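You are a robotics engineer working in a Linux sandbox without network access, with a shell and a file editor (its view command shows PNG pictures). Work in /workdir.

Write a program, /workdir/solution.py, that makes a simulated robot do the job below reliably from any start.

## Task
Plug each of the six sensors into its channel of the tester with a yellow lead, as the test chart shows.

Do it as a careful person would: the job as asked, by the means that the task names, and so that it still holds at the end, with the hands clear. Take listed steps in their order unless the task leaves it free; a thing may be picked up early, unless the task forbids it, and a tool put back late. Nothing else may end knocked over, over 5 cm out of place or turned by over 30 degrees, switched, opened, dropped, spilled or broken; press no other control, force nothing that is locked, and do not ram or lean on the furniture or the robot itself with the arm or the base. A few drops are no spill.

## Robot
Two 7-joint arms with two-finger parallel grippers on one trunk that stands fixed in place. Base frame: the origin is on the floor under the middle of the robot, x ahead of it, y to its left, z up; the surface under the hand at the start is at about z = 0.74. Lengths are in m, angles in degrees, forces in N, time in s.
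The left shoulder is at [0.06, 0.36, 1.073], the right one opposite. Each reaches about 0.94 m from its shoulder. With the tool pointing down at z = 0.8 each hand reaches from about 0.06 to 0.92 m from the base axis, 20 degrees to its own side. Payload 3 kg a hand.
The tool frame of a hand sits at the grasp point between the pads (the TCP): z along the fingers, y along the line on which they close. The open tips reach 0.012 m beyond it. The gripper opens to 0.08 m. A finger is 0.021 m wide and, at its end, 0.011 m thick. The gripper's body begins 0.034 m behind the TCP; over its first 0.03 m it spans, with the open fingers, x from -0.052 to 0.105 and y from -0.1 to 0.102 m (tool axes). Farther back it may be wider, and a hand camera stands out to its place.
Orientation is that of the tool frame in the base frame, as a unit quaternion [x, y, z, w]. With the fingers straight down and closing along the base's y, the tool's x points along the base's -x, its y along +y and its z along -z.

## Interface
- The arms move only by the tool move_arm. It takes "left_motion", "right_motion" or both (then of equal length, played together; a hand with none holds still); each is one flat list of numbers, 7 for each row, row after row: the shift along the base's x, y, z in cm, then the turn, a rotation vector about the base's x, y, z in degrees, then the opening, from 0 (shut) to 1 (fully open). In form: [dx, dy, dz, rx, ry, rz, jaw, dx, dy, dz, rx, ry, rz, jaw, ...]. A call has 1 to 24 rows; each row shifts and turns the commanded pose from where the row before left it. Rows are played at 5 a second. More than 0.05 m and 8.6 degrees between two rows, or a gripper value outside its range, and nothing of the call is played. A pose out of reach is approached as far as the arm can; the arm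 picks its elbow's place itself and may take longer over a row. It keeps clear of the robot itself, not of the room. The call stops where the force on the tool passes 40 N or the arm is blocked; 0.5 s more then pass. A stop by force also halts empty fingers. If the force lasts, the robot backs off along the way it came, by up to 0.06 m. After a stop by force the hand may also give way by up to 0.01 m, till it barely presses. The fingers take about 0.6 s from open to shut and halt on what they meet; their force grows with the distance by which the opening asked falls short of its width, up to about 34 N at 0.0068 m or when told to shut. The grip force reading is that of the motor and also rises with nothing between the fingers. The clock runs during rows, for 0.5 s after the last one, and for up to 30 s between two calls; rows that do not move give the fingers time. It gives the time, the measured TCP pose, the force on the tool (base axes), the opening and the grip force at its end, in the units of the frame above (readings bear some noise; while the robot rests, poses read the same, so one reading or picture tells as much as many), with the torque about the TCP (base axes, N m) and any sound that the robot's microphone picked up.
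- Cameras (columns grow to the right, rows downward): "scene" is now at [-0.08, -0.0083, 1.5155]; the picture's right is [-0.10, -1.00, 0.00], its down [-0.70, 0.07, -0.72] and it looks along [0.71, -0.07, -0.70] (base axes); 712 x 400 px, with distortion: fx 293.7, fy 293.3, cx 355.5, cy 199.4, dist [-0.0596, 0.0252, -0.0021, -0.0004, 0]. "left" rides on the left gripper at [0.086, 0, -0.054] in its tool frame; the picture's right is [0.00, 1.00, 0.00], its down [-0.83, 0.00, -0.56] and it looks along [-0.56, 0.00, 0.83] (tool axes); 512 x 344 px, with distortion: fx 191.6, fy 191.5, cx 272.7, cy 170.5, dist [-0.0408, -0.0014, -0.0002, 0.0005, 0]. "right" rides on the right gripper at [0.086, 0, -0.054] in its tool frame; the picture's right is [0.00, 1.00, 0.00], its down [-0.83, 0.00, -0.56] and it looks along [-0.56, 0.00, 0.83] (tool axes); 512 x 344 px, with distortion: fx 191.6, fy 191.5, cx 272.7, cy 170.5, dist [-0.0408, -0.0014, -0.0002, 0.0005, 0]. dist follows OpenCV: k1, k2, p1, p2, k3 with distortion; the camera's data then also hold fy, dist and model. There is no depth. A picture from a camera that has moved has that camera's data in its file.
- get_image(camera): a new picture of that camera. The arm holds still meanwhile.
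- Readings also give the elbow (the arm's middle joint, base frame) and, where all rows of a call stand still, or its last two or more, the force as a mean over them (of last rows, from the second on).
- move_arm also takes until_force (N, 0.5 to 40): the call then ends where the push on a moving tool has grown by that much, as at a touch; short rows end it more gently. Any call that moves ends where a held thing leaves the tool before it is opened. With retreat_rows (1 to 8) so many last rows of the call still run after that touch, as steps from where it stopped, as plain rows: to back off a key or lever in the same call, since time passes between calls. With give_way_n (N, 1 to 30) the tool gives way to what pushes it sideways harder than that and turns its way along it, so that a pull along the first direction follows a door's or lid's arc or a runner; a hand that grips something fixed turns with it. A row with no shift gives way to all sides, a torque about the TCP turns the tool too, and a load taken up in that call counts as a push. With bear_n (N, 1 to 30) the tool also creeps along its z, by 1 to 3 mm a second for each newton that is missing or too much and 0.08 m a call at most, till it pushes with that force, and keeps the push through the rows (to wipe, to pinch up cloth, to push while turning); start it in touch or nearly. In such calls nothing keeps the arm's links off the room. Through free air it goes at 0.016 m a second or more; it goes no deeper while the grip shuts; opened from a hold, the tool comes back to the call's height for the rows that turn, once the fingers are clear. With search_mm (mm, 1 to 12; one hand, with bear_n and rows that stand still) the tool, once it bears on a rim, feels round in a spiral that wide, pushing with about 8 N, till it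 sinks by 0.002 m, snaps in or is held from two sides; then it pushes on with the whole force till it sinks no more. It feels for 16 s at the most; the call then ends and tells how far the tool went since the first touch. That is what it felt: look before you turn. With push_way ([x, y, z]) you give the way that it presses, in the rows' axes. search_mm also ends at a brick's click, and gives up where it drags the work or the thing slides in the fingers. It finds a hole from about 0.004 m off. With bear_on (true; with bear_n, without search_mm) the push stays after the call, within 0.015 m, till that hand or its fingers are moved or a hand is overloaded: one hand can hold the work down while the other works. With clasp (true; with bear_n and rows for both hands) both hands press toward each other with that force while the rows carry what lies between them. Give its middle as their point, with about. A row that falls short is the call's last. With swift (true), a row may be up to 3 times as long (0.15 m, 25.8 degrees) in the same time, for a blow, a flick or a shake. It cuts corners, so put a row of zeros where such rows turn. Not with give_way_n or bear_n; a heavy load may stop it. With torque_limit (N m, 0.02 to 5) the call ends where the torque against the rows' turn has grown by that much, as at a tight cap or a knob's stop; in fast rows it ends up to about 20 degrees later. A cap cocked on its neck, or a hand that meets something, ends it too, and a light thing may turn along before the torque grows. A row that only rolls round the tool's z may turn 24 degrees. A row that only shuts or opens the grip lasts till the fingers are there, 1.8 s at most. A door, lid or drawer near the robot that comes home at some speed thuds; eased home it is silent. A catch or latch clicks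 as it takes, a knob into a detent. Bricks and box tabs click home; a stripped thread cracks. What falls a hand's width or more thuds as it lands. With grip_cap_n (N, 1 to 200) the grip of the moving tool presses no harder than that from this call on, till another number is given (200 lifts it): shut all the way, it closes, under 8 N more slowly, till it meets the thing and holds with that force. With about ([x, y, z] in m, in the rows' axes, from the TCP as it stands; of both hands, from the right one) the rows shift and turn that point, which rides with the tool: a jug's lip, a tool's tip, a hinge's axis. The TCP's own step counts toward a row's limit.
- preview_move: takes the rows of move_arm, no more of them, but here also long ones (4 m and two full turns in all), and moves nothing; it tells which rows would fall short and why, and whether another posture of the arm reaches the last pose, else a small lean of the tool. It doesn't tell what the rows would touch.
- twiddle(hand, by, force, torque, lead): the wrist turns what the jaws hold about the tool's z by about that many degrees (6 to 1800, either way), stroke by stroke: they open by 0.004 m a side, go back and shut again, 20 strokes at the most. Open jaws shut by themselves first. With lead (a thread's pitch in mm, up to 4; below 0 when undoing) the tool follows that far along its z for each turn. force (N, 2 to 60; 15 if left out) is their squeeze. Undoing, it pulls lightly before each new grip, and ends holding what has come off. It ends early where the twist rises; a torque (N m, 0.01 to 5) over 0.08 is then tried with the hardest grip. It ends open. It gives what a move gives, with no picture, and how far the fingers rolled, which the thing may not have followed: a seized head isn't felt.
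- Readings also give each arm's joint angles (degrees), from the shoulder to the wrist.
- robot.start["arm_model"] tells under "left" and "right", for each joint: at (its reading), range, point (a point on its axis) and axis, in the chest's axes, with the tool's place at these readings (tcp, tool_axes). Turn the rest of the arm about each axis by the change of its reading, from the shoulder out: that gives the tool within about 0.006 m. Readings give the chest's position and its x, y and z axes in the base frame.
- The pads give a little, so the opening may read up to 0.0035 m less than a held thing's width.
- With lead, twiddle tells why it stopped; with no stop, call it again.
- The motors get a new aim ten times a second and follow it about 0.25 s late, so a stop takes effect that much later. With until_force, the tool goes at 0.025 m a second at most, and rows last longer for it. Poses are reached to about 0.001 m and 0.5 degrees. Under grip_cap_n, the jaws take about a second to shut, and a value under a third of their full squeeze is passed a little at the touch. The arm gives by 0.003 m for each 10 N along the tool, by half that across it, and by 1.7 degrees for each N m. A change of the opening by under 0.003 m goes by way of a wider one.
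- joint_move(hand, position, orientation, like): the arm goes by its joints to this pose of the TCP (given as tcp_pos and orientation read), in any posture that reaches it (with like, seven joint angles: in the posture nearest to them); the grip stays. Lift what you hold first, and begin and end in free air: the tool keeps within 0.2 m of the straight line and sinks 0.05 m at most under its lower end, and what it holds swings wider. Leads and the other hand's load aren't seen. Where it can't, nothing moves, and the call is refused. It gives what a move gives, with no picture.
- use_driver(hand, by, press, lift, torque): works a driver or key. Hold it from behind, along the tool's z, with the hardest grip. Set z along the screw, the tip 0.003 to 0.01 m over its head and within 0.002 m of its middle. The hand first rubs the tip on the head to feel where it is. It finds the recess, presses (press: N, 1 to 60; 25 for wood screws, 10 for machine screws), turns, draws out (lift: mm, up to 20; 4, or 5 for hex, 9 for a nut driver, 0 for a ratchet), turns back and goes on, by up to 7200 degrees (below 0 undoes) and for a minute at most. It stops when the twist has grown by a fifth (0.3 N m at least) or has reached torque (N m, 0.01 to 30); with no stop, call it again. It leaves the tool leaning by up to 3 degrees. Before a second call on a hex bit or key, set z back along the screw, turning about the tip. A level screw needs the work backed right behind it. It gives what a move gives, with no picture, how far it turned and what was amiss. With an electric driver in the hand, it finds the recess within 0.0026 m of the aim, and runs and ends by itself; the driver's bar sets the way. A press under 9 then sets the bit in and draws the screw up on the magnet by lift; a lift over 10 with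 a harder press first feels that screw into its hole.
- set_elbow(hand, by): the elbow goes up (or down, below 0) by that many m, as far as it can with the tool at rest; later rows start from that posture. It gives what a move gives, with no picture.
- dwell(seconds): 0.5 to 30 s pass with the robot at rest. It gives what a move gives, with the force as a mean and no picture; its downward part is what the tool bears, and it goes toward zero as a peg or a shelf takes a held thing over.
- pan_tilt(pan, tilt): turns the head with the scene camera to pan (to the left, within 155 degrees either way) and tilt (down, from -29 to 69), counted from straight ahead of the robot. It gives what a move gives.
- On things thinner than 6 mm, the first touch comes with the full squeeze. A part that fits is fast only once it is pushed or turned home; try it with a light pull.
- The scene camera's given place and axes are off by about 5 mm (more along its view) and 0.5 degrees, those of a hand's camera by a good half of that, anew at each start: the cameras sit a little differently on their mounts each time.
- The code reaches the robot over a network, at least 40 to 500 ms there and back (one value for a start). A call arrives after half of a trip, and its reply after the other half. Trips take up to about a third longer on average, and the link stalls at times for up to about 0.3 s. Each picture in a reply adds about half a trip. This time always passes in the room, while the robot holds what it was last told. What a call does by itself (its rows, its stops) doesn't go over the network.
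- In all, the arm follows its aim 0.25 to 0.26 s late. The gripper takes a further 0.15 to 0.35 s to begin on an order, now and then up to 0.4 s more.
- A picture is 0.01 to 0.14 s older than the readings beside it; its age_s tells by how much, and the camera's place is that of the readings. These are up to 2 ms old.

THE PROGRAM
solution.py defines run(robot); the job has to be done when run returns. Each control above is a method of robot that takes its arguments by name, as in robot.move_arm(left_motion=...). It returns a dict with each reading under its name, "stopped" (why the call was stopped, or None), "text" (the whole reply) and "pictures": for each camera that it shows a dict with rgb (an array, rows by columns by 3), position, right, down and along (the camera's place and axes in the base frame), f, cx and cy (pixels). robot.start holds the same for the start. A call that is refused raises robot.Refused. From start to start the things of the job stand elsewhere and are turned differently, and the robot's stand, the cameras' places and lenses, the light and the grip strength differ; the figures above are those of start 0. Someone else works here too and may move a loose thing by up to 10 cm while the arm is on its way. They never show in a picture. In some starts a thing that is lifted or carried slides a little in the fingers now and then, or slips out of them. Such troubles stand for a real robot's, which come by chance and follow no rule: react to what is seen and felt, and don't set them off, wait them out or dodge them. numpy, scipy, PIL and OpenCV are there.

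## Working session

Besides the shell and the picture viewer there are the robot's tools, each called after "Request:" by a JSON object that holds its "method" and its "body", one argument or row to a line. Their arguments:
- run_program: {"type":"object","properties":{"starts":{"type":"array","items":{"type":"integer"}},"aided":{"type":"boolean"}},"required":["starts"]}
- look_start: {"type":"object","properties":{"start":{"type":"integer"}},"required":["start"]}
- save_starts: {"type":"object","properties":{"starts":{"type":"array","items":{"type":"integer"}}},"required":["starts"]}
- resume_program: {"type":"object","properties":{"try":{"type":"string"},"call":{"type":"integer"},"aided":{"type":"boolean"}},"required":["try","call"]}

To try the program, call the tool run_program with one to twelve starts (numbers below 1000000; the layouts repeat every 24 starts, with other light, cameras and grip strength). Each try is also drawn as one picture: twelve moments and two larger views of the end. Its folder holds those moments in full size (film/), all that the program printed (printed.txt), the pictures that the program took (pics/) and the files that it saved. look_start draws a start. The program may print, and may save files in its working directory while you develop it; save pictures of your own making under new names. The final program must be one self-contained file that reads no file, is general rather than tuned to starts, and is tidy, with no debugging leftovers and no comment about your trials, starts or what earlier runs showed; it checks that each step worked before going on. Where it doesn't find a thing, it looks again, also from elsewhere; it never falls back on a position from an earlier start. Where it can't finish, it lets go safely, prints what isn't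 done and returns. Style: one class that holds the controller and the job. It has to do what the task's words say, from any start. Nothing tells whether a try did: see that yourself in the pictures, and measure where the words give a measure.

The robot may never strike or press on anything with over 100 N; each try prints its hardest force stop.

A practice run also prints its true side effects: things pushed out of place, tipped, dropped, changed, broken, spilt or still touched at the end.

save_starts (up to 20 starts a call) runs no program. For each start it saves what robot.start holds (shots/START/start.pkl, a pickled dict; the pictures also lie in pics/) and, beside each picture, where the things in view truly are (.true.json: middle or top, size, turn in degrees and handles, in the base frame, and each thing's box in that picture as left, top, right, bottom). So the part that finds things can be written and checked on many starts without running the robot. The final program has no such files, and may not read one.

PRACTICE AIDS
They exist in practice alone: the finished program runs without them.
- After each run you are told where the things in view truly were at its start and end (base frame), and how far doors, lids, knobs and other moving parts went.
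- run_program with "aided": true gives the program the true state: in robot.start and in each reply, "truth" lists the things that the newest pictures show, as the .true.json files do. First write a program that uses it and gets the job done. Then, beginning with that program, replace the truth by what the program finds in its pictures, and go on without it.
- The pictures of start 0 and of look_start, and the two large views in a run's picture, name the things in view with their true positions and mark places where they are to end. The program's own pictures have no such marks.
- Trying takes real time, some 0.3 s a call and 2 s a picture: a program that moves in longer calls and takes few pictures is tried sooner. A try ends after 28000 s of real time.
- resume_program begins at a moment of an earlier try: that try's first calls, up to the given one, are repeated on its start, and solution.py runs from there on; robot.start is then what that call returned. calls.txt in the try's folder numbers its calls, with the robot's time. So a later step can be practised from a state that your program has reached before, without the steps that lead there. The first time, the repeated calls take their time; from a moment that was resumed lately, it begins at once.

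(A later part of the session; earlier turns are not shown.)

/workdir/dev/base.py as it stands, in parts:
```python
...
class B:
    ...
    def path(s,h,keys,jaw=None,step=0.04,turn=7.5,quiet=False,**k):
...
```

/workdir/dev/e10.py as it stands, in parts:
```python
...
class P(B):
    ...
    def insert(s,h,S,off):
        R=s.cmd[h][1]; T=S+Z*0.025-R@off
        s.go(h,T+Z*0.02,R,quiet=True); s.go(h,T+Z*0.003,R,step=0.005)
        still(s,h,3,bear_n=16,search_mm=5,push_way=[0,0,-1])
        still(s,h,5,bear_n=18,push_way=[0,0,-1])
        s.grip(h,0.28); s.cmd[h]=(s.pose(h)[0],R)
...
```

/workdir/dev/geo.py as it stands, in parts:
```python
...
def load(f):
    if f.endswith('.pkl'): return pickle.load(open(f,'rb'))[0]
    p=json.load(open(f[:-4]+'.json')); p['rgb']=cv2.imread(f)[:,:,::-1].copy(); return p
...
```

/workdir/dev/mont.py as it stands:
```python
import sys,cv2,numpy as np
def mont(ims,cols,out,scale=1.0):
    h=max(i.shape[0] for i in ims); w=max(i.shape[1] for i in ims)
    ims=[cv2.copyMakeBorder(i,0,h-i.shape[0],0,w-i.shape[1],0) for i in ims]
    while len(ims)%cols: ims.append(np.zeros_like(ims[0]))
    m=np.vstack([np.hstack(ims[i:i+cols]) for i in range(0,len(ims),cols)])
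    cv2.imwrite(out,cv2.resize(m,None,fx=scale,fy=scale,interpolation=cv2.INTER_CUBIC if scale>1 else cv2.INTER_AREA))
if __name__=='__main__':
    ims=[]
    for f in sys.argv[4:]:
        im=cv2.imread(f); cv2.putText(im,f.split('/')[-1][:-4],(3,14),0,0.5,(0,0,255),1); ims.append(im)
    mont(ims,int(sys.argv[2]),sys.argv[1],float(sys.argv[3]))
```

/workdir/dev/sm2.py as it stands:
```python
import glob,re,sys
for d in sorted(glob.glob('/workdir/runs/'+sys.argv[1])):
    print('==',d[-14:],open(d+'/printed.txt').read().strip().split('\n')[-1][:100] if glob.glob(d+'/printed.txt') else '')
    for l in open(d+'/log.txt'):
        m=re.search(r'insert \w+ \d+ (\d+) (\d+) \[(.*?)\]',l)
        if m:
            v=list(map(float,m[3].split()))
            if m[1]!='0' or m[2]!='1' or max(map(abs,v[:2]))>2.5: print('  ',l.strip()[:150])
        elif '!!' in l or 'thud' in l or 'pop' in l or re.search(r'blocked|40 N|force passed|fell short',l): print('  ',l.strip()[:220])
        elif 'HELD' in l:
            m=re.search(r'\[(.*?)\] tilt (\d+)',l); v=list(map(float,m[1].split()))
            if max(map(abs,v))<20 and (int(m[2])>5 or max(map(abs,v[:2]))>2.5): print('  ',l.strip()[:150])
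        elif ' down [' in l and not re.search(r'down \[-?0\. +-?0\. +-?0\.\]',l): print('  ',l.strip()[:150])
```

Request:
{"method": "run_program", "body": {
  "starts": [3000,3001,3002,3003,3004,3005,3006,3007,3008,3009,3010,3011]
}}

```text
start 3000: the program ran to its end; ended at 883 s after 334 calls; force stops 0; side effects: none; picture: runs/023_start3000/film.png
truly, at the start (base frame, m): test lead middle [0.631, 0.305, 0.745]; test plug middle [0.576, 0.197, 0.747], turned -12.0 degrees; test plug middle [0.623, 0.188, 0.747], turned 3.0 degrees; test lead middle [0.691, 0.323, 0.743]; test plug middle [0.705, 0.205, 0.747], turned 115.0 degrees; test plug middle [0.748, 0.218, 0.747], turned 81.0 degrees; test lead middle [0.838, 0.327, 0.743]; test plug middle [0.813, 0.21, 0.747], turned 96.0 degrees; test plug middle [0.861, 0.209, 0.747], turned 76.0 degrees; test lead middle [0.556, -0.323, 0.743]; test plug middle [0.569, -0.205, 0.747], turned -56.0 degrees; test plug middle [0.615, -0.22, 0.747], turned -95.0 degrees; test lead middle [0.739, -0.351, 0.743]; test plug middle [0.721, -0.233, 0.747], turned -87.0 degrees; test plug middle [0.769, -0.235, 0.747], turned -106.0 degrees; test lead middle [0.818, -0.364, 0.743]
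truly, at the end (base frame, m): test lead middle [0.703, 0.026, 0.824]; test plug middle [0.65, 0.09, 0.817], turned -90.0 degrees; test plug middle [0.78, -0.006, 0.817], turned -91.0 degrees; test lead middle [0.715, -0.023, 0.821]; test plug middle [0.65, -0.054, 0.817], turned -90.0 degrees; test plug middle [0.78, 0.042, 0.817], turned -92.0 degrees; test lead middle [0.728, 0.003, 0.886]; test plug middle [0.78, 0.09, 0.817], turned -91.0 degrees; test plug middle [0.65, 0.043, 0.817], turned -90.0 degrees; test lead middle [0.719, -0.098, 0.812]; test plug middle [0.65, -0.15, 0.817], turned 90.0 degrees; test plug middle [0.78, -0.054, 0.817], turned 91.0 degrees; test lead middle [0.718, -0.037, 0.815]; test plug middle [0.65, -0.006, 0.817], turned 90.0 degrees; test plug middle [0.78, -0.102, 0.817], turned 90.0 degrees; test lead middle [0.719, -0.102, 0.814]
All six sensors are connected.

start 3001: the program ran to its end; ended at 733 s after 323 calls; force stops 0; side effects: none; picture: runs/023_start3001/film.png
truly, at the start (base frame, m): test lead middle [0.719, 0.388, 0.743]; test plug middle [0.672, 0.278, 0.747], turned 97.0 degrees; test plug middle [0.719, 0.269, 0.747], turned -48.0 degrees; test lead middle [0.698, 0.297, 0.744]; test plug middle [0.667, 0.183, 0.747], turned 69.0 degrees; test plug middle [0.715, 0.181, 0.747], turned 91.0 degrees; test lead middle [0.841, 0.346, 0.743]; test plug middle [0.798, 0.234, 0.747], turned 87.0 degrees; test plug middle [0.845, 0.226, 0.747], turned 66.0 degrees; test lead middle [0.55, -0.361, 0.742]; test plug middle [0.578, -0.245, 0.747], turned -67.0 degrees; test plug middle [0.621, -0.265, 0.747], turned -47.0 degrees; test lead middle [0.679, -0.362, 0.743]; test plug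 middle [0.666, -0.244, 0.747], turned -89.0 degrees; test plug middle [0.714, -0.248, 0.747], turned -108.0 degrees; test lead middle [0.83, -0.391, 0.743]
truly, at the end (base frame, m): test lead middle [0.719, -0.026, 0.816]; test plug middle [0.65, -0.054, 0.817], turned -90.0 degrees; test plug middle [0.78, 0.042, 0.817], turned -92.0 degrees; test lead middle [0.712, 0.034, 0.81]; test plug middle [0.65, 0.091, 0.817], turned -90.0 degrees; test plug middle [0.78, -0.006, 0.817], turned -91.0 degrees; test lead middle [0.716, 0.04, 0.815]; test plug middle [0.65, 0.042, 0.817], turned -90.0 degrees; test plug middle [0.78, 0.09, 0.817], turned -90.0 degrees; test lead middle [0.719, -0.099, 0.812]; test plug middle [0.65, -0.15, 0.817], turned 90.0 degrees; test plug middle [0.78, -0.055, 0.817], turned 90.0 degrees; test lead middle [0.72, -0.037, 0.816]; test plug middle [0.65, -0.006, 0.817], turned 90.0 degrees; test plug middle [0.78, -0.103, 0.817], turned 90.0 degrees; test lead middle [0.719, -0.103, 0.814]
All six sensors are connected.

start 3002: the program ran to its end; ended at 790 s after 340 calls; force stops 0; side effects: none; picture: runs/023_start3002/film.png
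truly, at the start (base frame, m): test lead middle [0.569, 0.279, 0.743]; test plug middle [0.564, 0.159, 0.747], turned 105.0 degrees; test plug middle [0.611, 0.167, 0.747], turned 85.0 degrees; test lead middle [0.757, 0.339, 0.744]; test plug middle [0.69, 0.238, 0.747], turned 78.0 degrees; test plug middle [0.736, 0.223, 0.747], turned 68.0 degrees; test lead middle [0.781, 0.317, 0.744]; test plug middle [0.811, 0.198, 0.747], turned 9.0 degrees; test plug middle [0.855, 0.227, 0.747], turned 41.0 degrees; test lead middle [0.646, -0.394, 0.743]; test plug middle [0.592, -0.287, 0.747], turned -67.0 degrees; test plug middle [0.638, -0.274, 0.747], turned -90.0 degrees; test lead middle [0.72, -0.363, 0.743]; test plug middle [0.697, -0.241, 0.747], turned -62.0 degrees; test plug middle [0.746, -0.252, 0.747], turned -109.0 degrees; test lead middle [0.801, -0.381, 0.743]
truly, at the end (base frame, m): test lead middle [0.72, 0.038, 0.813]; test plug middle [0.65, 0.09, 0.817], turned -89.0 degrees; test plug middle [0.78, -0.006, 0.817], turned -90.0 degrees; test lead middle [0.72, -0.025, 0.817]; test plug middle [0.65, -0.054, 0.817], turned -90.0 degrees; test plug middle [0.78, 0.042, 0.817], turned -91.0 degrees; test lead middle [0.73, 0.001, 0.884]; test plug middle [0.78, 0.09, 0.817], turned -91.0 degrees; test plug middle [0.65, 0.042, 0.817], turned -90.0 degrees; test lead middle [0.719, -0.1, 0.812]; test plug middle [0.65, -0.15, 0.817], turned 90.0 degrees; test plug middle [0.78, -0.055, 0.817], turned 92.0 degrees; test lead middle [0.72, -0.038, 0.815]; test plug middle [0.65, -0.006, 0.817], turned 90.0 degrees; test plug middle [0.78, -0.102, 0.817], turned 90.0 degrees; test lead middle [0.717, -0.104, 0.814]
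All six sensors are connected.

start 3003: the program ran to its end; ended at 716 s after 326 calls; force stops 0; side effects: none; picture: runs/023_start3003/film.png
truly, at the start (base frame, m): test lead middle [0.662, 0.319, 0.744]; test plug middle [0.616, 0.203, 0.747], turned -35.0 degrees; test plug middle [0.663, 0.206, 0.747], turned 68.0 degrees; test lead middle [0.716, 0.323, 0.744]; test plug middle [0.7, 0.205, 0.747], turned -177.0 degrees; test plug middle [0.746, 0.208, 0.747], turned 174.0 degrees; test lead middle [0.854, 0.339, 0.743]; test plug middle [0.826, 0.223, 0.747], turned 94.0 degrees; test plug middle [0.874, 0.221, 0.747], turned 74.0 degrees; test lead middle [0.78, -0.443, 0.744]; test plug middle [0.725, -0.329, 0.747], turned 70.0 degrees; test plug middle [0.779, -0.331, 0.747], turned -72.0 degrees; test lead middle [0.675, -0.368, 0.743]; test plug middle [0.673, -0.249, 0.747], turned -93.0 degrees; test plug middle [0.72, -0.258, 0.747], turned -115.0 degrees; test lead middle [0.818, -0.36, 0.743]
truly, at the end (base frame, m): test lead middle [0.716, 0.038, 0.815]; test plug middle [0.65, 0.09, 0.817], turned -90.0 degrees; test plug middle [0.78, -0.006, 0.817], turned -92.0 degrees; test lead middle [0.73, 0.001, 0.886]; test plug middle [0.78, 0.09, 0.817], turned -92.0 degrees; test plug middle [0.65, 0.042, 0.817], turned -90.0 degrees; test lead middle [0.719, -0.025, 0.818]; test plug middle [0.65, -0.054, 0.817], turned -90.0 degrees; test plug middle [0.78, 0.042, 0.817], turned -90.0 degrees; test lead middle [0.719, -0.103, 0.814]; test plug middle [0.65, -0.102, 0.817], turned 90.0 degrees; test plug middle [0.78, -0.15, 0.817], turned 91.0 degrees; test lead middle [0.719, -0.1, 0.813]; test plug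 middle [0.65, -0.15, 0.817], turned 90.0 degrees; test plug middle [0.78, -0.054, 0.817], turned 92.0 degrees; test lead middle [0.719, -0.039, 0.815]
All six sensors are connected.

start 3004: the program ran to its end; ended at 728 s after 327 calls; force stops 0; side effects: none; picture: runs/023_start3004/film.png
truly, at the start (base frame, m): test lead middle [0.609, 0.318, 0.743]; test plug middle [0.594, 0.2, 0.747], turned 100.0 degrees; test plug middle [0.641, 0.203, 0.747], turned 80.0 degrees; test lead middle [0.726, 0.342, 0.743]; test plug middle [0.702, 0.225, 0.747], turned 96.0 degrees; test plug middle [0.75, 0.225, 0.747], turned 76.0 degrees; test lead middle [0.84, 0.305, 0.743]; test plug middle [0.863, 0.188, 0.747], turned 119.0 degrees; test plug middle [0.907, 0.206, 0.747], turned 99.0 degrees; test lead middle [0.619, -0.348, 0.743]; test plug middle [0.583, -0.234, 0.747], turned -78.0 degrees; test plug middle [0.631, -0.229, 0.747], turned -97.0 degrees; test lead middle [0.751, -0.341, 0.743]; test plug middle [0.697, -0.235, 0.747], turned -69.0 degrees; test plug middle [0.743, -0.222, 0.747], turned -88.0 degrees; test lead middle [0.886, -0.368, 0.743]
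truly, at the end (base frame, m): test lead middle [0.716, 0.038, 0.815]; test plug middle [0.65, 0.09, 0.817], turned -91.0 degrees; test plug middle [0.78, -0.006, 0.817], turned -92.0 degrees; test lead middle [0.719, -0.023, 0.817]; test plug middle [0.65, -0.054, 0.817], turned -90.0 degrees; test plug middle [0.78, 0.042, 0.817], turned -91.0 degrees; test lead middle [0.719, 0.043, 0.815]; test plug middle [0.65, 0.042, 0.817], turned -90.0 degrees; test plug middle [0.78, 0.091, 0.818], turned -92.0 degrees; test lead middle [0.719, -0.099, 0.812]; test plug middle [0.65, -0.15, 0.817], turned 90.0 degrees; test plug middle [0.78, -0.054, 0.817], turned 91.0 degrees; test lead middle [0.72, -0.037, 0.815]; test plug middle [0.651, -0.006, 0.817], turned 90.0 degrees; test plug middle [0.78, -0.102, 0.817], turned 90.0 degrees; test lead middle [0.718, -0.103, 0.814]
All six sensors are connected.

start 3005: the program ran to its end; ended at 721 s after 343 calls; force stops 0; side effects: none; picture: runs/023_start3005/film.png
truly, at the start (base frame, m): test lead middle [0.625, 0.288, 0.743]; test plug middle [0.599, 0.171, 0.747], turned 95.0 degrees; test plug middle [0.647, 0.17, 0.747], turned 75.0 degrees; test lead middle [0.729, 0.291, 0.744]; test plug middle [0.689, 0.179, 0.747], turned 166.0 degrees; test plug middle [0.736, 0.171, 0.747], turned 159.0 degrees; test lead middle [0.784, 0.313, 0.744]; test plug middle [0.818, 0.198, 0.747], turned 127.0 degrees; test plug middle [0.86, 0.221, 0.747], turned 138.0 degrees; test lead middle [0.612, -0.381, 0.743]; test plug middle [0.599, -0.262, 0.747], turned -89.0 degrees; test plug middle [0.647, -0.267, 0.747], turned -108.0 degrees; test lead middle [0.781, -0.341, 0.743]; test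 plug middle [0.701, -0.252, 0.747], turned -54.0 degrees; test plug middle [0.743, -0.227, 0.747], turned -73.0 degrees; test lead middle [0.889, -0.359, 0.743]
truly, at the end (base frame, m): test lead middle [0.718, 0.038, 0.813]; test plug middle [0.65, 0.09, 0.817], turned -91.0 degrees; test plug middle [0.78, -0.006, 0.817], turned -90.0 degrees; test lead middle [0.718, -0.029, 0.817]; test plug middle [0.65, -0.054, 0.817], turned -90.0 degrees; test plug middle [0.78, 0.041, 0.817], turned -89.0 degrees; test lead middle [0.719, 0.047, 0.816]; test plug middle [0.78, 0.091, 0.817], turned 89.0 degrees; test plug middle [0.65, 0.042, 0.817], turned 90.0 degrees; test lead middle [0.717, -0.096, 0.811]; test plug middle [0.651, -0.15, 0.817], turned 90.0 degrees; test plug middle [0.779, -0.054, 0.818], turned 92.0 degrees; test lead middle [0.718, -0.038, 0.816]; test plug middle [0.65, -0.006, 0.817], turned 90.0 degrees; test plug middle [0.78, -0.102, 0.817], turned 89.0 degrees; test lead middle [0.73, -0.062, 0.887]
416 !! setback the hanging plug wasn't caught
All six sensors are connected.

start 3006: the program ran to its end; ended at 762 s after 361 calls; force stops 0; side effects: none; picture: runs/023_start3006/film.png
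truly, at the start (base frame, m): test lead middle [0.602, 0.345, 0.743]; test plug middle [0.585, 0.226, 0.747], turned 100.0 degrees; test plug middle [0.633, 0.229, 0.747], turned 79.0 degrees; test lead middle [0.762, 0.313, 0.744]; test plug middle [0.681, 0.225, 0.747], turned 140.0 degrees; test plug middle [0.722, 0.2, 0.747], turned 177.0 degrees; test lead middle [0.788, 0.322, 0.746]; test plug middle [0.766, 0.198, 0.747], turned 88.0 degrees; test plug middle [0.812, 0.213, 0.747], turned 111.0 degrees; test lead middle [0.571, -0.4, 0.743]; test plug middle [0.61, -0.287, 0.747], turned -97.0 degrees; test plug middle [0.651, -0.311, 0.747], turned -126.0 degrees; test lead middle [0.689, -0.343, 0.743]; test plug middle [0.698, -0.224, 0.747], turned -100.0 degrees; test plug middle [0.744, -0.237, 0.747], turned -119.0 degrees; test lead middle [0.835, -0.395, 0.743]
truly, at the end (base frame, m): test lead middle [0.715, 0.036, 0.815]; test plug middle [0.65, 0.09, 0.817], turned -91.0 degrees; test plug middle [0.78, -0.006, 0.818], turned -90.0 degrees; test lead middle [0.718, -0.031, 0.819]; test plug middle [0.65, -0.054, 0.817], turned -90.0 degrees; test plug middle [0.78, 0.041, 0.817], turned -90.0 degrees; test lead middle [0.73, 0.006, 0.887]; test plug middle [0.65, 0.042, 0.817], turned 90.0 degrees; test plug middle [0.78, 0.09, 0.817], turned 89.0 degrees; test lead middle [0.719, -0.098, 0.812]; test plug middle [0.65, -0.15, 0.817], turned 90.0 degrees; test plug middle [0.78, -0.054, 0.817], turned 90.0 degrees; test lead middle [0.718, -0.035, 0.816]; test plug middle [0.649, -0.006, 0.818], turned 90.0 degrees; test plug middle [0.78, -0.102, 0.817], turned 91.0 degrees; test lead middle [0.717, -0.103, 0.815]
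95 !! setback the hanging plug wasn't caught
330 !! setback the hanging plug wasn't caught
641 !! setback something is in the way of the fingers
All six sensors are connected.

start 3007: the program ran to its end; ended at 982 s after 435 calls; force stops 1, the hardest at 40 N; side effects: none; picture: runs/023_start3007/film.png
truly, at the start (base frame, m): test lead middle [0.624, 0.328, 0.743]; test plug middle [0.614, 0.209, 0.747], turned 89.0 degrees; test plug middle [0.662, 0.215, 0.747], turned 96.0 degrees; test lead middle [0.639, 0.243, 0.744]; test plug middle [0.684, 0.132, 0.747], turned 81.0 degrees; test plug middle [0.724, 0.158, 0.747], turned 23.0 degrees; test lead middle [0.79, 0.32, 0.743]; test plug middle [0.767, 0.202, 0.747], turned 97.0 degrees; test plug middle [0.815, 0.203, 0.747], turned 76.0 degrees; test lead middle [0.648, -0.411, 0.743]; test plug middle [0.616, -0.296, 0.747], turned -80.0 degrees; test plug middle [0.664, -0.293, 0.747], turned -99.0 degrees; test lead middle [0.732, -0.341, 0.743]; test plug middle [0.699, -0.226, 0.747], turned -80.0 degrees; test plug middle [0.747, -0.223, 0.747], turned -99.0 degrees; test lead middle [0.871, -0.334, 0.743]
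truly, at the end (base frame, m): test lead middle [0.719, 0.011, 0.839]; test plug middle [0.65, 0.042, 0.817], turned 179.0 degrees; test plug middle [0.78, 0.09, 0.817], turned -91.0 degrees; test lead middle [0.709, 0.022, 0.812]; test plug middle [0.65, 0.09, 0.817], turned -90.0 degrees; test plug middle [0.78, -0.006, 0.817], turned -90.0 degrees; test lead middle [0.72, -0.026, 0.815]; test plug middle [0.65, -0.054, 0.817], turned -90.0 degrees; test plug middle [0.78, 0.042, 0.817], turned -91.0 degrees; test lead middle [0.719, -0.099, 0.813]; test plug middle [0.65, -0.15, 0.817], turned 90.0 degrees; test plug middle [0.78, -0.054, 0.817], turned 92.0 degrees; test lead middle [0.72, -0.037, 0.815]; test plug middle [0.65, -0.006, 0.817], turned 90.0 degrees; test plug middle [0.78, -0.102, 0.817], turned 90.0 degrees; test lead middle [0.718, -0.104, 0.814]
217 !! setback the hanging plug wasn't caught
379 !! setback a plug doesn't go in
All six sensors are connected.

start 3008: the program ran to its end; ended at 737 s after 328 calls; force stops 0; side effects: none; picture: runs/023_start3008/film.png
truly, at the start (base frame, m): test lead middle [0.566, 0.335, 0.743]; test plug middle [0.585, 0.217, 0.747], turned 90.0 degrees; test plug middle [0.63, 0.234, 0.747], turned 85.0 degrees; test lead middle [0.782, 0.289, 0.743]; test plug middle [0.708, 0.195, 0.747], turned 69.0 degrees; test plug middle [0.751, 0.174, 0.747], turned 49.0 degrees; test lead middle [0.866, 0.335, 0.743]; test plug middle [0.835, 0.219, 0.747], turned 93.0 degrees; test plug middle [0.883, 0.216, 0.747], turned 73.0 degrees; test lead middle [0.603, -0.37, 0.743]; test plug middle [0.576, -0.253, 0.747], turned -82.0 degrees; test plug middle [0.624, -0.252,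 0.747], turned -101.0 degrees; test lead middle [0.753, -0.34, 0.743]; test plug middle [0.682, -0.25, 0.747], turned -50.0 degrees; test plug middle [0.72, -0.221, 0.747], turned 97.0 degrees; test lead middle [0.842, -0.384, 0.743]
truly, at the end (base frame, m): test lead middle [0.704, 0.032, 0.835]; test plug middle [0.65, 0.09, 0.817], turned -90.0 degrees; test plug middle [0.78, -0.006, 0.817], turned -93.0 degrees; test lead middle [0.716, -0.022, 0.82]; test plug middle [0.65, -0.054, 0.817], turned -90.0 degrees; test plug middle [0.78, 0.042, 0.817], turned -91.0 degrees; test lead middle [0.705, 0.035, 0.848]; test plug middle [0.65, 0.042, 0.817], turned -90.0 degrees; test plug middle [0.78, 0.09, 0.817], turned -92.0 degrees; test lead middle [0.719, -0.097, 0.812]; test plug middle [0.651, -0.15, 0.817], turned 90.0 degrees; test plug middle [0.78, -0.054, 0.817], turned 91.0 degrees; test lead middle [0.719, -0.037, 0.816]; test plug middle [0.65, -0.006, 0.817], turned 90.0 degrees; test plug middle [0.78, -0.102, 0.817], turned 90.0 degrees; test lead middle [0.702, -0.1, 0.84]
All six sensors are connected.

start 3009: the program ran to its end; ended at 701 s after 325 calls; force stops 0; side effects: none; picture: runs/023_start3009/film.png
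truly, at the start (base frame, m): test lead middle [0.654, 0.288, 0.743]; test plug middle [0.58, 0.194, 0.747], turned 70.0 degrees; test plug middle [0.623, 0.172, 0.747], turned 49.0 degrees; test lead middle [0.74, 0.296, 0.743]; test plug middle [0.722, 0.178, 0.747], turned 99.0 degrees; test plug middle [0.77, 0.18, 0.747], turned 79.0 degrees; test lead middle [0.908, 0.324, 0.743]; test plug middle [0.867, 0.212, 0.747], turned 88.0 degrees; test plug middle [0.915, 0.205, 0.747], turned 68.0 degrees; test lead middle [0.674, -0.35, 0.744]; test plug middle [0.599, -0.259, 0.747], turned -158.0 degrees; test plug middle [0.64, -0.235, 0.747], turned -163.0 degrees; test lead middle [0.719, -0.356, 0.744]; test plug middle [0.703, -0.235, 0.747], turned -83.0 degrees; test plug middle [0.749, -0.244, 0.747], turned 159.0 degrees; test lead middle [0.835, -0.393, 0.743]
truly, at the end (base frame, m): test lead middle [0.714, 0.036, 0.817]; test plug middle [0.65, 0.09, 0.817], turned -90.0 degrees; test plug middle [0.78, -0.006, 0.817], turned -91.0 degrees; test lead middle [0.719, -0.024, 0.818]; test plug middle [0.65, -0.054, 0.817], turned -90.0 degrees; test plug middle [0.78, 0.042, 0.817], turned -91.0 degrees; test lead middle [0.728, 0.004, 0.891]; test plug middle [0.78, 0.09, 0.817], turned -92.0 degrees; test plug middle [0.65, 0.042, 0.817], turned -90.0 degrees; test lead middle [0.712, -0.089, 0.812]; test plug middle [0.65, -0.15, 0.817], turned 90.0 degrees; test plug middle [0.78, -0.054, 0.818], turned 91.0 degrees; test lead middle [0.721, -0.109, 0.815]; test plug middle [0.78, -0.15, 0.817], turned -89.0 degrees; test plug middle [0.65, -0.102, 0.817], turned -90.0 degrees; test lead middle [0.718, -0.039, 0.814]
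All six sensors are connected.

start 3010: the program ran to its end; ended at 734 s after 336 calls; force stops 0; side effects: none; picture: runs/023_start3010/film.png
truly, at the start (base frame, m): test lead middle [0.603, 0.297, 0.743]; test plug middle [0.588, 0.178, 0.747], turned 100.0 degrees; test plug middle [0.636, 0.181, 0.747], turned 80.0 degrees; test lead middle [0.683, 0.329, 0.743]; test plug middle [0.708, 0.212, 0.747], turned 120.0 degrees; test plug middle [0.752, 0.232, 0.747], turned 100.0 degrees; test lead middle [0.785, 0.295, 0.743]; test plug middle [0.824, 0.182, 0.747], turned 127.0 degrees; test plug middle [0.865, 0.206, 0.747], turned 106.0 degrees; test lead middle [0.607, -0.334, 0.743]; test plug middle [0.587, -0.216, 0.747], turned -86.0 degrees; test plug middle [0.635, -0.218, 0.747], turned -105.0 degrees; test lead middle [0.709, -0.384, 0.744]; test plug middle [0.693, -0.263, 0.747], turned -59.0 degrees; test plug middle [0.739, -0.272, 0.747], turned -90.0 degrees; test lead middle [0.758, -0.361, 0.743]
truly, at the end (base frame, m): test lead middle [0.717, 0.036, 0.814]; test plug middle [0.651, 0.09, 0.817], turned -90.0 degrees; test plug middle [0.78, -0.006, 0.817], turned -91.0 degrees; test lead middle [0.719, -0.025, 0.818]; test plug middle [0.65, -0.054, 0.817], turned -90.0 degrees; test plug middle [0.78, 0.042, 0.817], turned -91.0 degrees; test lead middle [0.719, 0.042, 0.815]; test plug middle [0.65, 0.042, 0.817], turned -90.0 degrees; test plug middle [0.78, 0.09, 0.817], turned -90.0 degrees; test lead middle [0.719, -0.098, 0.812]; test plug middle [0.65, -0.15, 0.817], turned 90.0 degrees; test plug middle [0.78, -0.054, 0.817], turned 91.0 degrees; test lead middle [0.718, -0.103, 0.814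]; test plug middle [0.65, -0.102, 0.817], turned 90.0 degrees; test plug middle [0.78, -0.15, 0.817], turned 91.0 degrees; test lead middle [0.718, -0.038, 0.815]
All six sensors are connected.

start 3011: the program ran to its end; ended at 716 s after 351 calls; force stops 0; side effects: none; picture: runs/023_start3011/film.png
truly, at the start (base frame, m): test lead middle [0.59, 0.322, 0.743]; test plug middle [0.591, 0.202, 0.747], turned 108.0 degrees; test plug middle [0.638, 0.212, 0.747], turned 88.0 degrees; test lead middle [0.713, 0.336, 0.744]; test plug middle [0.704, 0.216, 0.747], turned 34.0 degrees; test plug middle [0.751, 0.222, 0.747], turned 56.0 degrees; test lead middle [0.786, 0.303, 0.743]; test plug middle [0.804, 0.186, 0.747], turned 104.0 degrees; test plug middle [0.85, 0.2, 0.747], turned -178.0 degrees; test lead middle [0.635, -0.37, 0.743]; test plug middle [0.593, -0.258, 0.747], turned -75.0 degrees; test plug middle [0.64, -0.251, 0.747], turned -95.0 degrees; test lead middle [0.686, -0.313, 0.743]; test plug middle [0.688, -0.19, 0.747], turned -173.0 degrees; test plug middle [0.73, -0.213, 0.747], turned -114.0 degrees; test lead middle [0.796, -0.378, 0.743]
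truly, at the end (base frame, m): test lead middle [0.716, 0.037, 0.814]; test plug middle [0.651, 0.09, 0.817], turned -90.0 degrees; test plug middle [0.78, -0.006, 0.817], turned -92.0 degrees; test lead middle [0.718, -0.025, 0.816]; test plug middle [0.65, -0.054, 0.817], turned -90.0 degrees; test plug middle [0.779, 0.042, 0.817], turned -91.0 degrees; test lead middle [0.719, 0.042, 0.815]; test plug middle [0.65, 0.042, 0.817], turned -90.0 degrees; test plug middle [0.78, 0.09, 0.817], turned -91.0 degrees; test lead middle [0.72, -0.037, 0.813]; test plug middle [0.65, -0.006, 0.817], turned 90.0 degrees; test plug middle [0.78, -0.102, 0.817], turned 89.0 degrees; test lead middle [0.715, -0.09, 0.813]; test plug middle [0.65, -0.15, 0.817], turned 90.0 degrees; test plug middle [0.78, -0.055, 0.818], turned 89.0 degrees; test lead middle [0.719, -0.103, 0.815]
All six sensors are connected.
```

```bash
cd /workdir/dev; sed -i 's/down \\\[-?0\\. +-?0\\. +-?0\\.\\\]/down \\[ ?-?0\\. +-?0\\. +-?0\\.\\]/' sm2.py; python3 sm2.py '023_*'; grep -c joint_move ../runs/023_*/calls.txt; for r in 3005 3006 3007; do grep -B14 "wasn't caught" ../runs/023_start$r/log.txt | grep "hanging\|pic\|shut" | cut -c1-200; done
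```

```text
== /023_start3000 All six sensors are connected.
   188.5 insert left 11 0 1 [  2.8  -0.4 -11. ]
== /023_start3001 All six sensors are connected.
== /023_start3002 All six sensors are connected.
== /023_start3003 All six sensors are connected.
== /023_start3004 All six sensors are connected.
== /023_start3005 All six sensors are connected.
   416.5 !! setback the hanging plug wasn't caught
   466.0 insert left 1 0 1 [ 0.7 -3.1 -7.2]
== /023_start3006 All six sensors are connected.
   94.6 !! setback the hanging plug wasn't caught
   330.0 !! setback the hanging plug wasn't caught
   640.9 !! setback something is in the way of the fingers
== /023_start3007 All six sensors are connected.
   217.2 !! setback the hanging plug wasn't caught
   298.2 insert right 6 0 0 [2.3 0.4 0.2]
   317.0 insert right 6 1 0 [-13.4  -2.1 -14.4]
   339.5 insert right 6 2 0 [-13.1  -1.2 -17.2]
   357.2 insert right 6 3 0 [-1.6  1.2 -2.9]
   374.6   >> stopped in row 3 (right hand): the force on the tool passed its limit at 40 N (the readings are from after the stop); the commanded pose is now the measured one
   374.6 insert right 6 4 0 [-11.5  -1.5 -14.2]
   379.2 !! setback a plug doesn't go in
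   405.3   >> heard: pop
== /023_start3008 All six sensors are connected.
== /023_start3009 All six sensors are connected.
== /023_start3010 All six sensors are connected.
== /023_start3011 All six sensors are connected.
../runs/023_start3000/calls.txt:1
../runs/023_start3001/calls.txt:1
../runs/023_start3002/calls.txt:2
../runs/023_start3003/calls.txt:1
../runs/023_start3004/calls.txt:2
../runs/023_start3005/calls.txt:2
../runs/023_start3006/calls.txt:2
../runs/023_start3007/calls.txt:3
../runs/023_start3008/calls.txt:1
../runs/023_start3009/calls.txt:2
../runs/023_start3010/calls.txt:1
../runs/023_start3011/calls.txt:2
 402.9   pic 33 right []
 402.9   pic 34 right []
 402.9   pic 35 right []
 404.7   pic 36 right []
 404.7 hanging [0.6622 0.2636 0.93  ] 5.62418111041071 0.9156817689512982 [-0.0955 -0.0363 -0.9948]
 408.9   pic 37 right []
 408.9 hanging [0.6535 0.2534 0.9411] -4.7781172680134745 0.7157739280326356 [-0.1285 -0.1292 -0.9833]
 416.5 !! setback the hanging plug wasn't caught
  81.8   pic 12 left []
  81.8   pic 13 left []
  81.8   pic 14 left []
  83.5   pic 15 left []
  83.5 hanging [ 0.658  -0.2549  0.9321] -10.24997447048905 0.92551497123374 [-0.0623  0.0298 -0.9976]
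  87.3   pic 16 left []
  87.3 hanging [ 0.6493 -0.2466  0.9403] -11.080479552717854 0.6719538215853461 [-0.223   0.1912 -0.9559]
  94.6 !! setback the hanging plug wasn't caught
 316.5   pic 31 left []
 316.5   pic 32 left []
 316.5   pic 33 left []
 318.4   pic 34 left []
 318.4 hanging [ 0.6585 -0.2538  0.934 ] -11.490409571886076 0.9297355693949098 [-0.0646  0.0354 -0.9973]
 322.1   pic 35 left []
 322.1 hanging [ 0.6521 -0.2472  0.9406] -18.817060633216094 0.6537062514784334 [-0.2474  0.2228 -0.943 ]
 330.0 !! setback the hanging plug wasn't caught
 203.8   pic 25 right []
 203.8   pic 26 right []
 203.8   pic 27 right []
 206.2   pic 28 right []
 206.2 hanging [0.6676 0.2458 0.9194] 38.31183127026719 0.6391929758220953 [ 0.1544  0.2438 -0.9575]
 211.0   pic 29 right []
 211.0 hanging [0.6705 0.2473 0.9169] 34.8881567306271 0.7300605880121537 [ 0.1313  0.1746 -0.9759]
 217.2 !! setback the hanging plug wasn't caught
```

```bash
cd /workdir/runs; awk '$1>160 && $1<480' 023_start3007/log.txt | grep -v "spot\|moved" | cut -c1-330
```

```text
 162.4 == advance 2 6 [] [] right {'left': None, 'right': None}
 165.1   pic 17 left []
 165.1 plans [(14.9, array([0.7228, 0.1596]), 0.99, array([114., -31.,   0.]), True), (15.4, array([0.6624, 0.2167]), 0.96, array([ 96., -31.,   0.]), True), (16.3, array([0.8148, 0.2046]), 1.0, array([ 91., -31.,   0.]), True), (19.8, array([0.6155, 0.2099]), 0.99, array([ 99., -31.,   0.]), True), (21.3, array([0.7672, 0.2043]
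 165.1 preview every row is in reach
 172.5   pic 18 left []
 172.5 relook [ 0.0005 -0.0007  0.    ] 0.9166458085040722
 176.9 down [ 0. -0. -0.] [ 0.0002  0.0002 -0.0001  0.1269  0.1011  0.1189] [-0.4, -0.5, 0.1]
 179.2 shut left 0.0121 38.5
 183.3 == advance 2 6 ['left'] [] right {'left': {'tip': array([-0.0228,  0.    ,  0.0259]), 'tilt': 59.0, 'true': True}, 'right': None}
 195.6   pic 19 right []
 195.6   pic 20 right []
 195.6   pic 21 right []
 199.7   pic 22 right []
 199.7   pic 23 right []
 199.7   pic 24 right []
 203.8   pic 25 right []
 203.8   pic 26 right []
 203.8   pic 27 right []
 206.2   pic 28 right []
 206.2 hanging [0.6676 0.2458 0.9194] 38.31183127026719 0.6391929758220953 [ 0.1544  0.2438 -0.9575]
 211.0   pic 29 right []
 211.0 hanging [0.6705 0.2473 0.9169] 34.8881567306271 0.7300605880121537 [ 0.1313  0.1746 -0.9759]
 217.2 !! setback the hanging plug wasn't caught
 217.2 == advance 2 6 ['left'] [] left {'left': {'tip': array([-0.0228,  0.    ,  0.0259]), 'tilt': 59.0, 'true': True}, 'right': None}
 228.9   pic 30 right []
 228.9   pic 31 right []
 228.9   pic 32 right []
 231.1   pic 33 right []
 231.1 hanging [0.6453 0.2445 0.9239] 28.827786755590694 0.9305948442946378 [-0.0356 -0.0325 -0.9988]
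 235.2   pic 34 right []
 235.2 hanging [0.6353 0.2337 0.9372] 35.88170611054322 0.9096019813747859 [ 0.0492  0.0311 -0.9983]
 243.2 shut right 0.0124 38.0
 243.2 == advance 2 6 ['left', 'right'] [] left {'left': {'tip': array([-0.0228,  0.    ,  0.0259]), 'tilt': 59.0, 'true': True}, 'right': {'tip': array([-0.0232, -0.    ,  0.0161]), 'tilt': 66.0, 'true': True}}
 266.9   >> the left tool went since the first touch: [0.0, 0.0003, -0.0067] | heard: snap | stopped in row 3 (left hand): it sank and bears again, or is held from two sides; the commanded pose is now the measured one
 266.9 insert left 2 0 1 [ 0.1 -0.6 -8.3]
 281.4 == advance 2 6 ['right'] [2] left {'left': None, 'right': {'tip': array([-0.0232, -0.    ,  0.0161]), 'tilt': 66.0, 'true': True}}
 289.2   >> stopped in row 4 (right hand): the force on the tool changed by as much as was asked; the commanded pose now lies on the row's line, as far along as the tool got
 298.2   >> the right tool went since the first touch: [0.0012, 0.0008, -0.0035] | stopped in row 3 (right hand): it sank and bears again, or is held from two sides; the commanded pose is now the measured one
 298.2 insert right 6 0 0 [2.3 0.4 0.2]
 303.8   >> stopped in row 3 (right hand): the force on the tool changed by as much as was asked; the commanded pose now lies on the row's line, as far along as the tool got
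 317.0   >> the right tool went since the first touch: [-0.0136, -0.0032, -0.0157] | stopped in row 3 (right hand): it sank and bears again, or is held from two sides; the commanded pose is now the measured one
 317.0 insert right 6 1 0 [-13.4  -2.1 -14.4]
 337.7   >> the right tool went since the first touch: [-0.0103, -0.0027, -0.0111] | stopped in row 3 (right hand): it sank and bears again, or is held from two sides; the commanded pose is now the measured one
 339.5 insert right 6 2 0 [-13.1  -1.2 -17.2]
 355.4   >> the right tool went since the first touch: [-0.0067, 0.0015, -0.0059] | stopped in row 3 (right hand): it sank and bears again, or is held from two sides; the commanded pose is now the measured one
 357.2 insert right 6 3 0 [-1.6  1.2 -2.9]
 363.6   >> stopped in row 6 (right hand): the force on the tool changed by as much as was asked; the commanded pose now lies on the row's line, as far along as the tool got
 373.6   >> the right tool went since the first touch: [-0.0068, -0.0012, -0.0109] | stopped in row 3 (right hand): it sank and bears again, or is held from two sides; the commanded pose is now the measured one
 374.6   >> stopped in row 3 (right hand): the force on the tool passed its limit at 40 N (the readings are from after the stop); the commanded pose is now the measured one
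 374.6 insert right 6 4 0 [-11.5  -1.5 -14.2]
 379.2 !! setback a plug doesn't go in
 379.2 == advance 2 6 ['right'] [2] left {'left': None, 'right': {'tip': array([-0.0232, -0.    ,  0.0161]), 'tilt': 66.0, 'true': False}}
 402.3 shut left 0.0124 38.2
 405.3   >> heard: pop
 405.3 == advance 2 6 ['left', 'right'] [] left {'left': {'tip': array([-0.0246, -0.    ,  0.0259]), 'tilt': 59.0, 'true': True}, 'right': {'tip': array([-0.0232, -0.    ,  0.0161]), 'tilt': 66.0, 'true': False}}
 424.5 == advance 2 6 ['left', 'right'] [] left {'left': {'tip': array([-0.0246, -0.    ,  0.0259]), 'tilt': 59.0, 'true': True}, 'right': {'tip': array([-0.0232, -0.    ,  0.0161]), 'tilt': 66.0, 'true': False}}
 428.0 == advance 2 6 ['left'] [] left {'left': {'tip': array([-0.0246, -0.    ,  0.0259]), 'tilt': 59.0, 'true': True}, 'right': None}
 439.7   pic 35 right []
 439.7   pic 36 right []
 439.7   pic 37 right []
 441.9   pic 38 right []
 441.9 hanging [0.6496 0.2287 0.9393] 26.107110181407094 0.9136097553394824 [ 0.2574  0.057  -0.9646]
 446.5   pic 39 right []
 446.5 hanging [0.6495 0.2285 0.9395] 29.95926248883434 0.9548874534389057 [ 0.2674  0.0692 -0.9611]
 454.3 shut right 0.013 38.4
 454.3 == advance 2 6 ['left', 'right'] [] left {'left': {'tip': array([-0.0246, -0.    ,  0.0259]), 'tilt': 59.0, 'true': True}, 'right': {'tip': array([-0.0239, -0.    ,  0.0156]), 'tilt': 66.0, 'true': True}}
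 477.4   >> the left tool went since the first touch: [-0.0001, 0.0003, -0.0067] | heard: snap | stopped in row 3 (left hand): it sank and bears again, or is held from two sides; the commanded pose is now the measured one
 477.4 insert left 2 0 1 [ 0.2  0.4 -9.2]
```

```bash
cd /workdir; python3 - <<'E'
import sys,pickle,cv2
sys.path.insert(0,'dev')
from mont import mont
ims=[]
for r,ns in (('3007',(27,28,29)),('3007',(32,33,34)),('3006',(14,15,16))):
  for n in ns:
    im=pickle.load(open(f'runs/023_start{r}/p{n:03d}.pkl','rb'))[0]['rgb'][:,:,::-1].copy(); cv2.putText(im,f'{r} {n}',(3,14),0,0.5,(0,0,255),1); ims.append(im)
mont(ims,3,'v/a.png',1.0)
E
```

```text
(no output)
```

View /workdir/v/a.png

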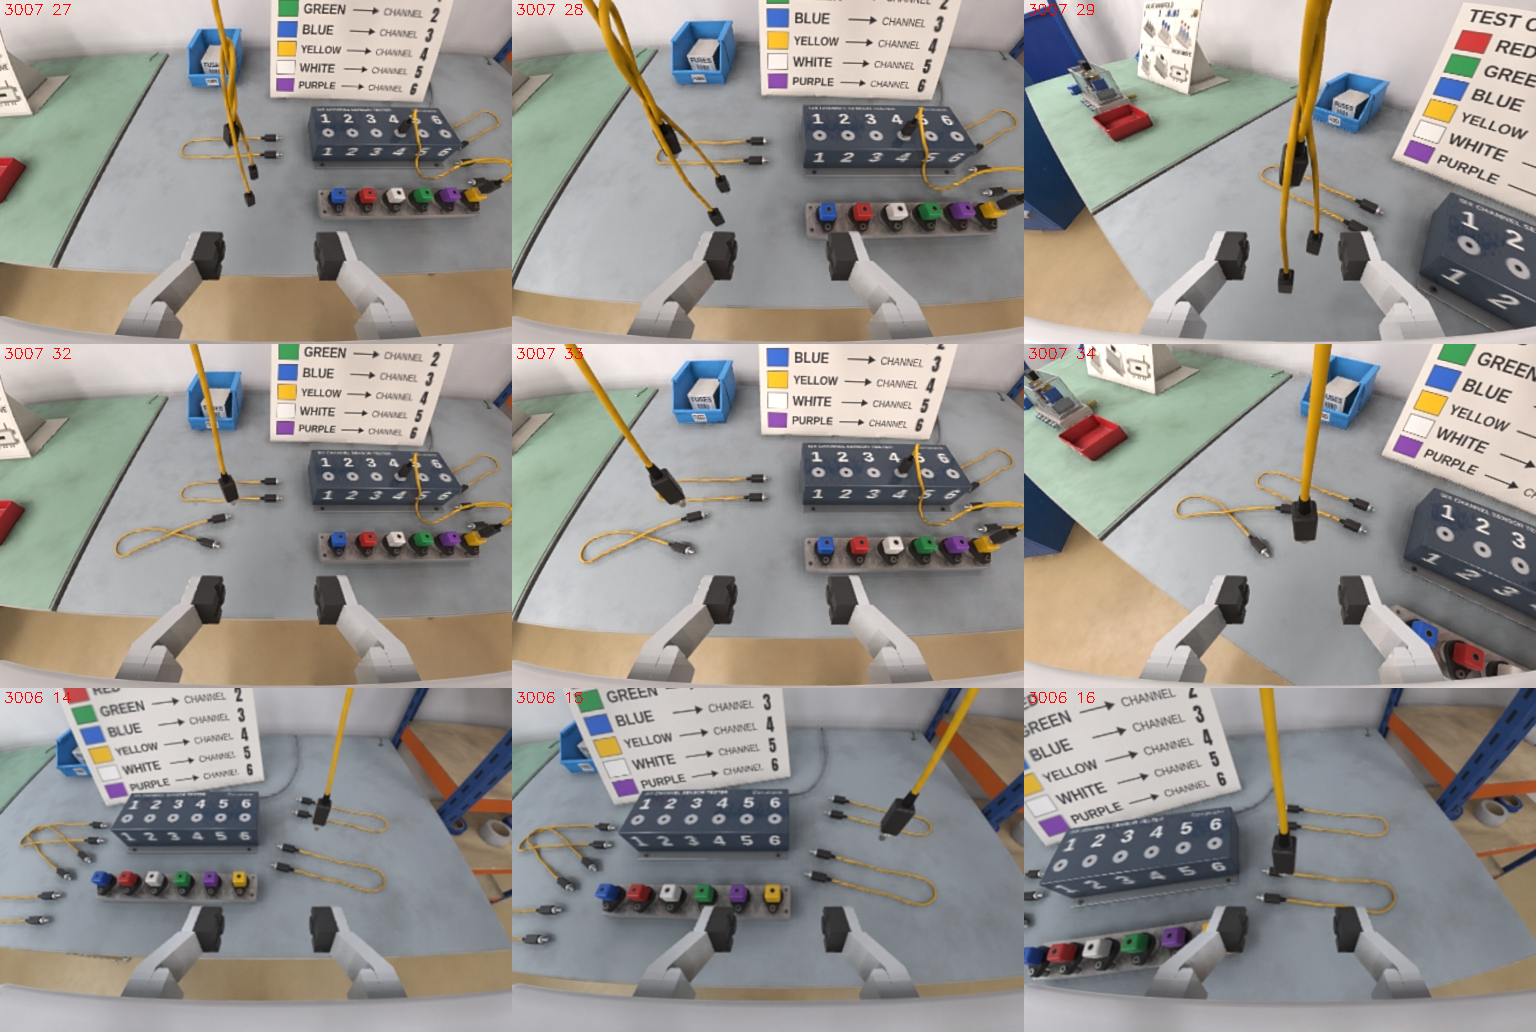

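```bash
cd /workdir; python3 - <<'E'
import sys,pickle,cv2
sys.path.insert(0,'dev')
from mont import mont
ims=[]
for r,ns in (('023_start3007',(17,18)),('022_start2047',(20,21))):
  for n in ns:
    im=pickle.load(open(f'runs/{r}/p{n:03d}.pkl','rb'))[0]['rgb'][:,:,::-1].copy(); cv2.putText(im,f'{r} {n}',(3,14),0,0.5,(0,0,255),1); ims.append(im)
mont(ims,2,'v/a.png',1.5)
E
grep plans runs/022_start2047/log.txt | cut -c1-200
```

```text
  51.4 plans [(13.7, array([ 0.6673, -0.2946]), 0.89, array([ 90., -31.,   0.]), True), (15.1, array([ 0.749 , -0.2244]), 0.94, array([ 88., -31.,   0.]), True), (18.4, array([ 0.8386, -0.2197]), 0.93
 159.9 plans [(14.8, array([0.7219, 0.1597]), 0.98, array([114., -31.,   0.]), True), (15.4, array([0.6627, 0.2157]), 0.99, array([ 98., -31.,   0.]), True), (16.3, array([0.8144, 0.2038]), 1.0, array
 269.4 plans [(15.1, array([ 0.7487, -0.224 ]), 0.96, array([ 87., -31.,   0.]), True), (18.4, array([ 0.8386, -0.2198]), 0.91, array([ 82., -31.,   8.]), True), (20.2, array([ 0.7017, -0.2279]), 0.97
 376.9 plans [(16.4, array([0.8142, 0.2038]), 1.0, array([ 92., -31.,   0.]), True), (21.4, array([0.7667, 0.2031]), 1.0, array([ 92., -31.,   0.]), True), (22.3, array([0.681 , 0.2536]), 0.8, array([
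 479.4 plans [(18.0, array([ 0.8384, -0.2198]), 0.95, array([ 62., -12.,   8.]), True), (22.1, array([ 0.7963, -0.2415]), 1.0, array([ 62., -22.,   0.]), True)] 4
 590.5 plans [(22.4, array([0.6811, 0.2533]), 0.82, array([ 85., -31.,   0.]), True), (23.8, array([0.6607, 0.234 ]), 0.94, array([ 99., -31.,   0.]), True)] 3
 607.7 plans [(24.0, array([0.6613, 0.2342]), 0.86, array([100., -31.,   0.]), True), (25.9, array([0.6804, 0.2539]), 0.77, array([ 83., -31.,   0.]), True)] 3
 626.3 plans [(26.3, array([0.6802, 0.2534]), 0.7, array([ 83., -31.,   0.]), True), (27.2, array([0.6603, 0.2342]), 0.86, array([ 99., -31.,   0.]), True)] 3
 643.7 plans [(27.3, array([0.6617, 0.2342]), 0.89, array([101., -31.,   0.]), True), (28.8, array([0.6827, 0.2533]), 0.8, array([ 88., -31.,   0.]), True)] 3
```

View /workdir/v/a.png

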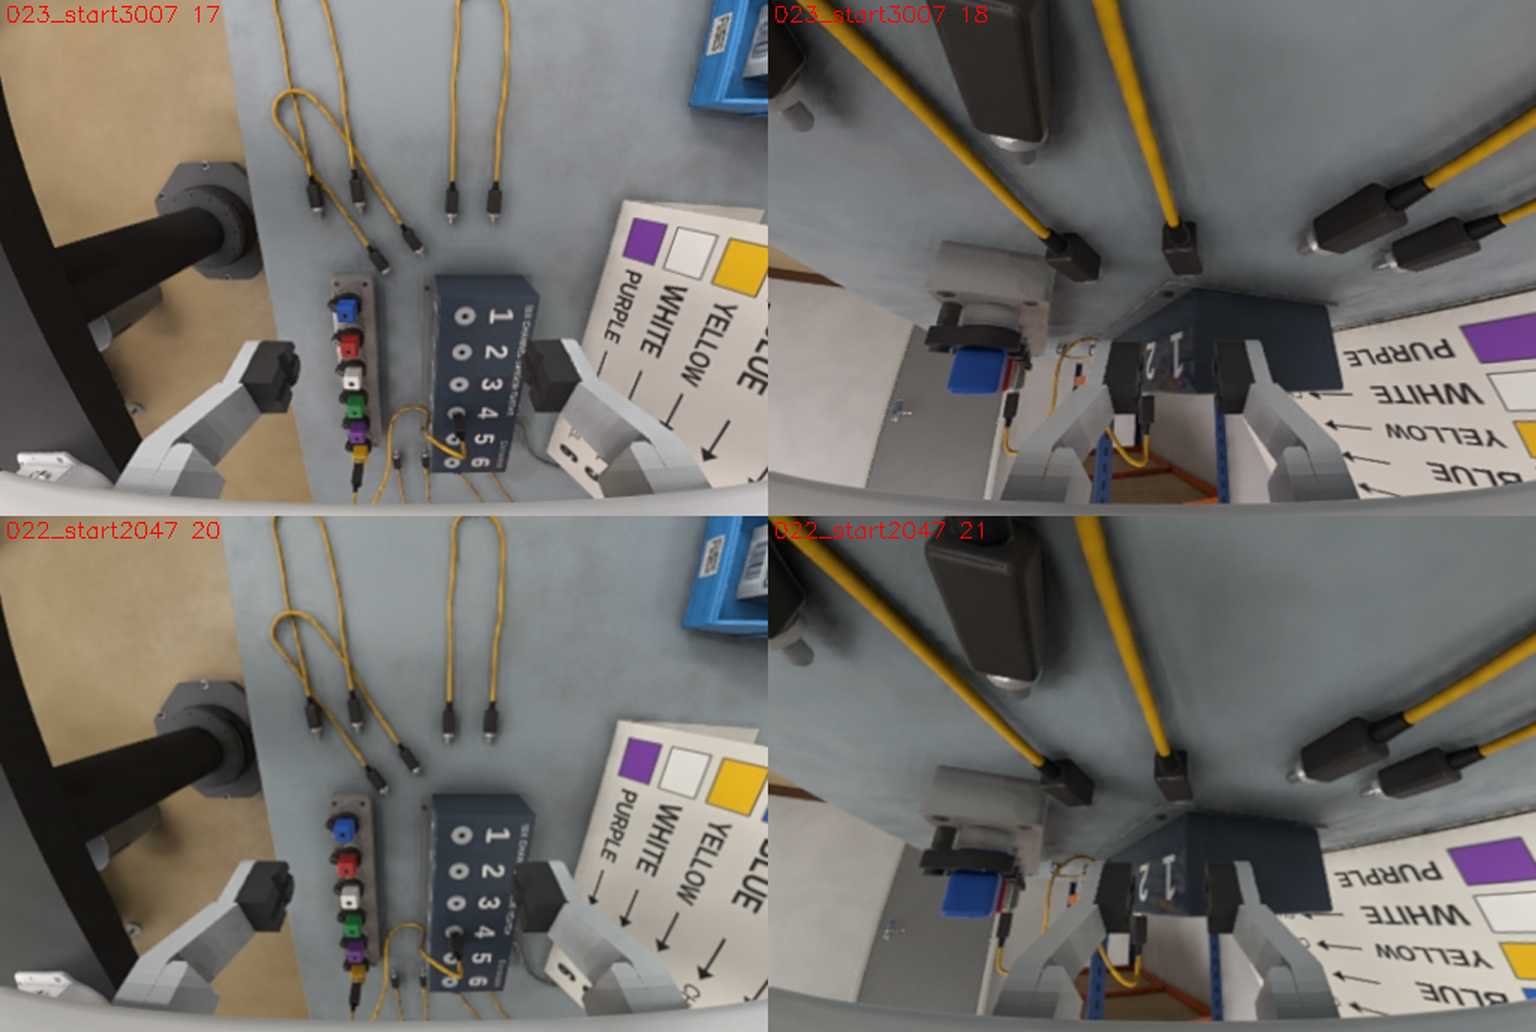

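```bash
cd /workdir; python3 - <<'E'
import sys,pickle,cv2,glob
sys.path.insert(0,'dev')
from mont import mont
ims=[]
for r,n in (('023_start3007',17),('022_start2047',20)):
    im=pickle.load(open(f'runs/{r}/p{n:03d}.pkl','rb'))[0]['rgb'][30:190,160:300,::-1].copy(); ims.append(cv2.resize(im,None,fx=5,fy=5,interpolation=cv2.INTER_CUBIC))
mont(ims,2,'v/a.png',1)
E
```

```text
(no output)
```

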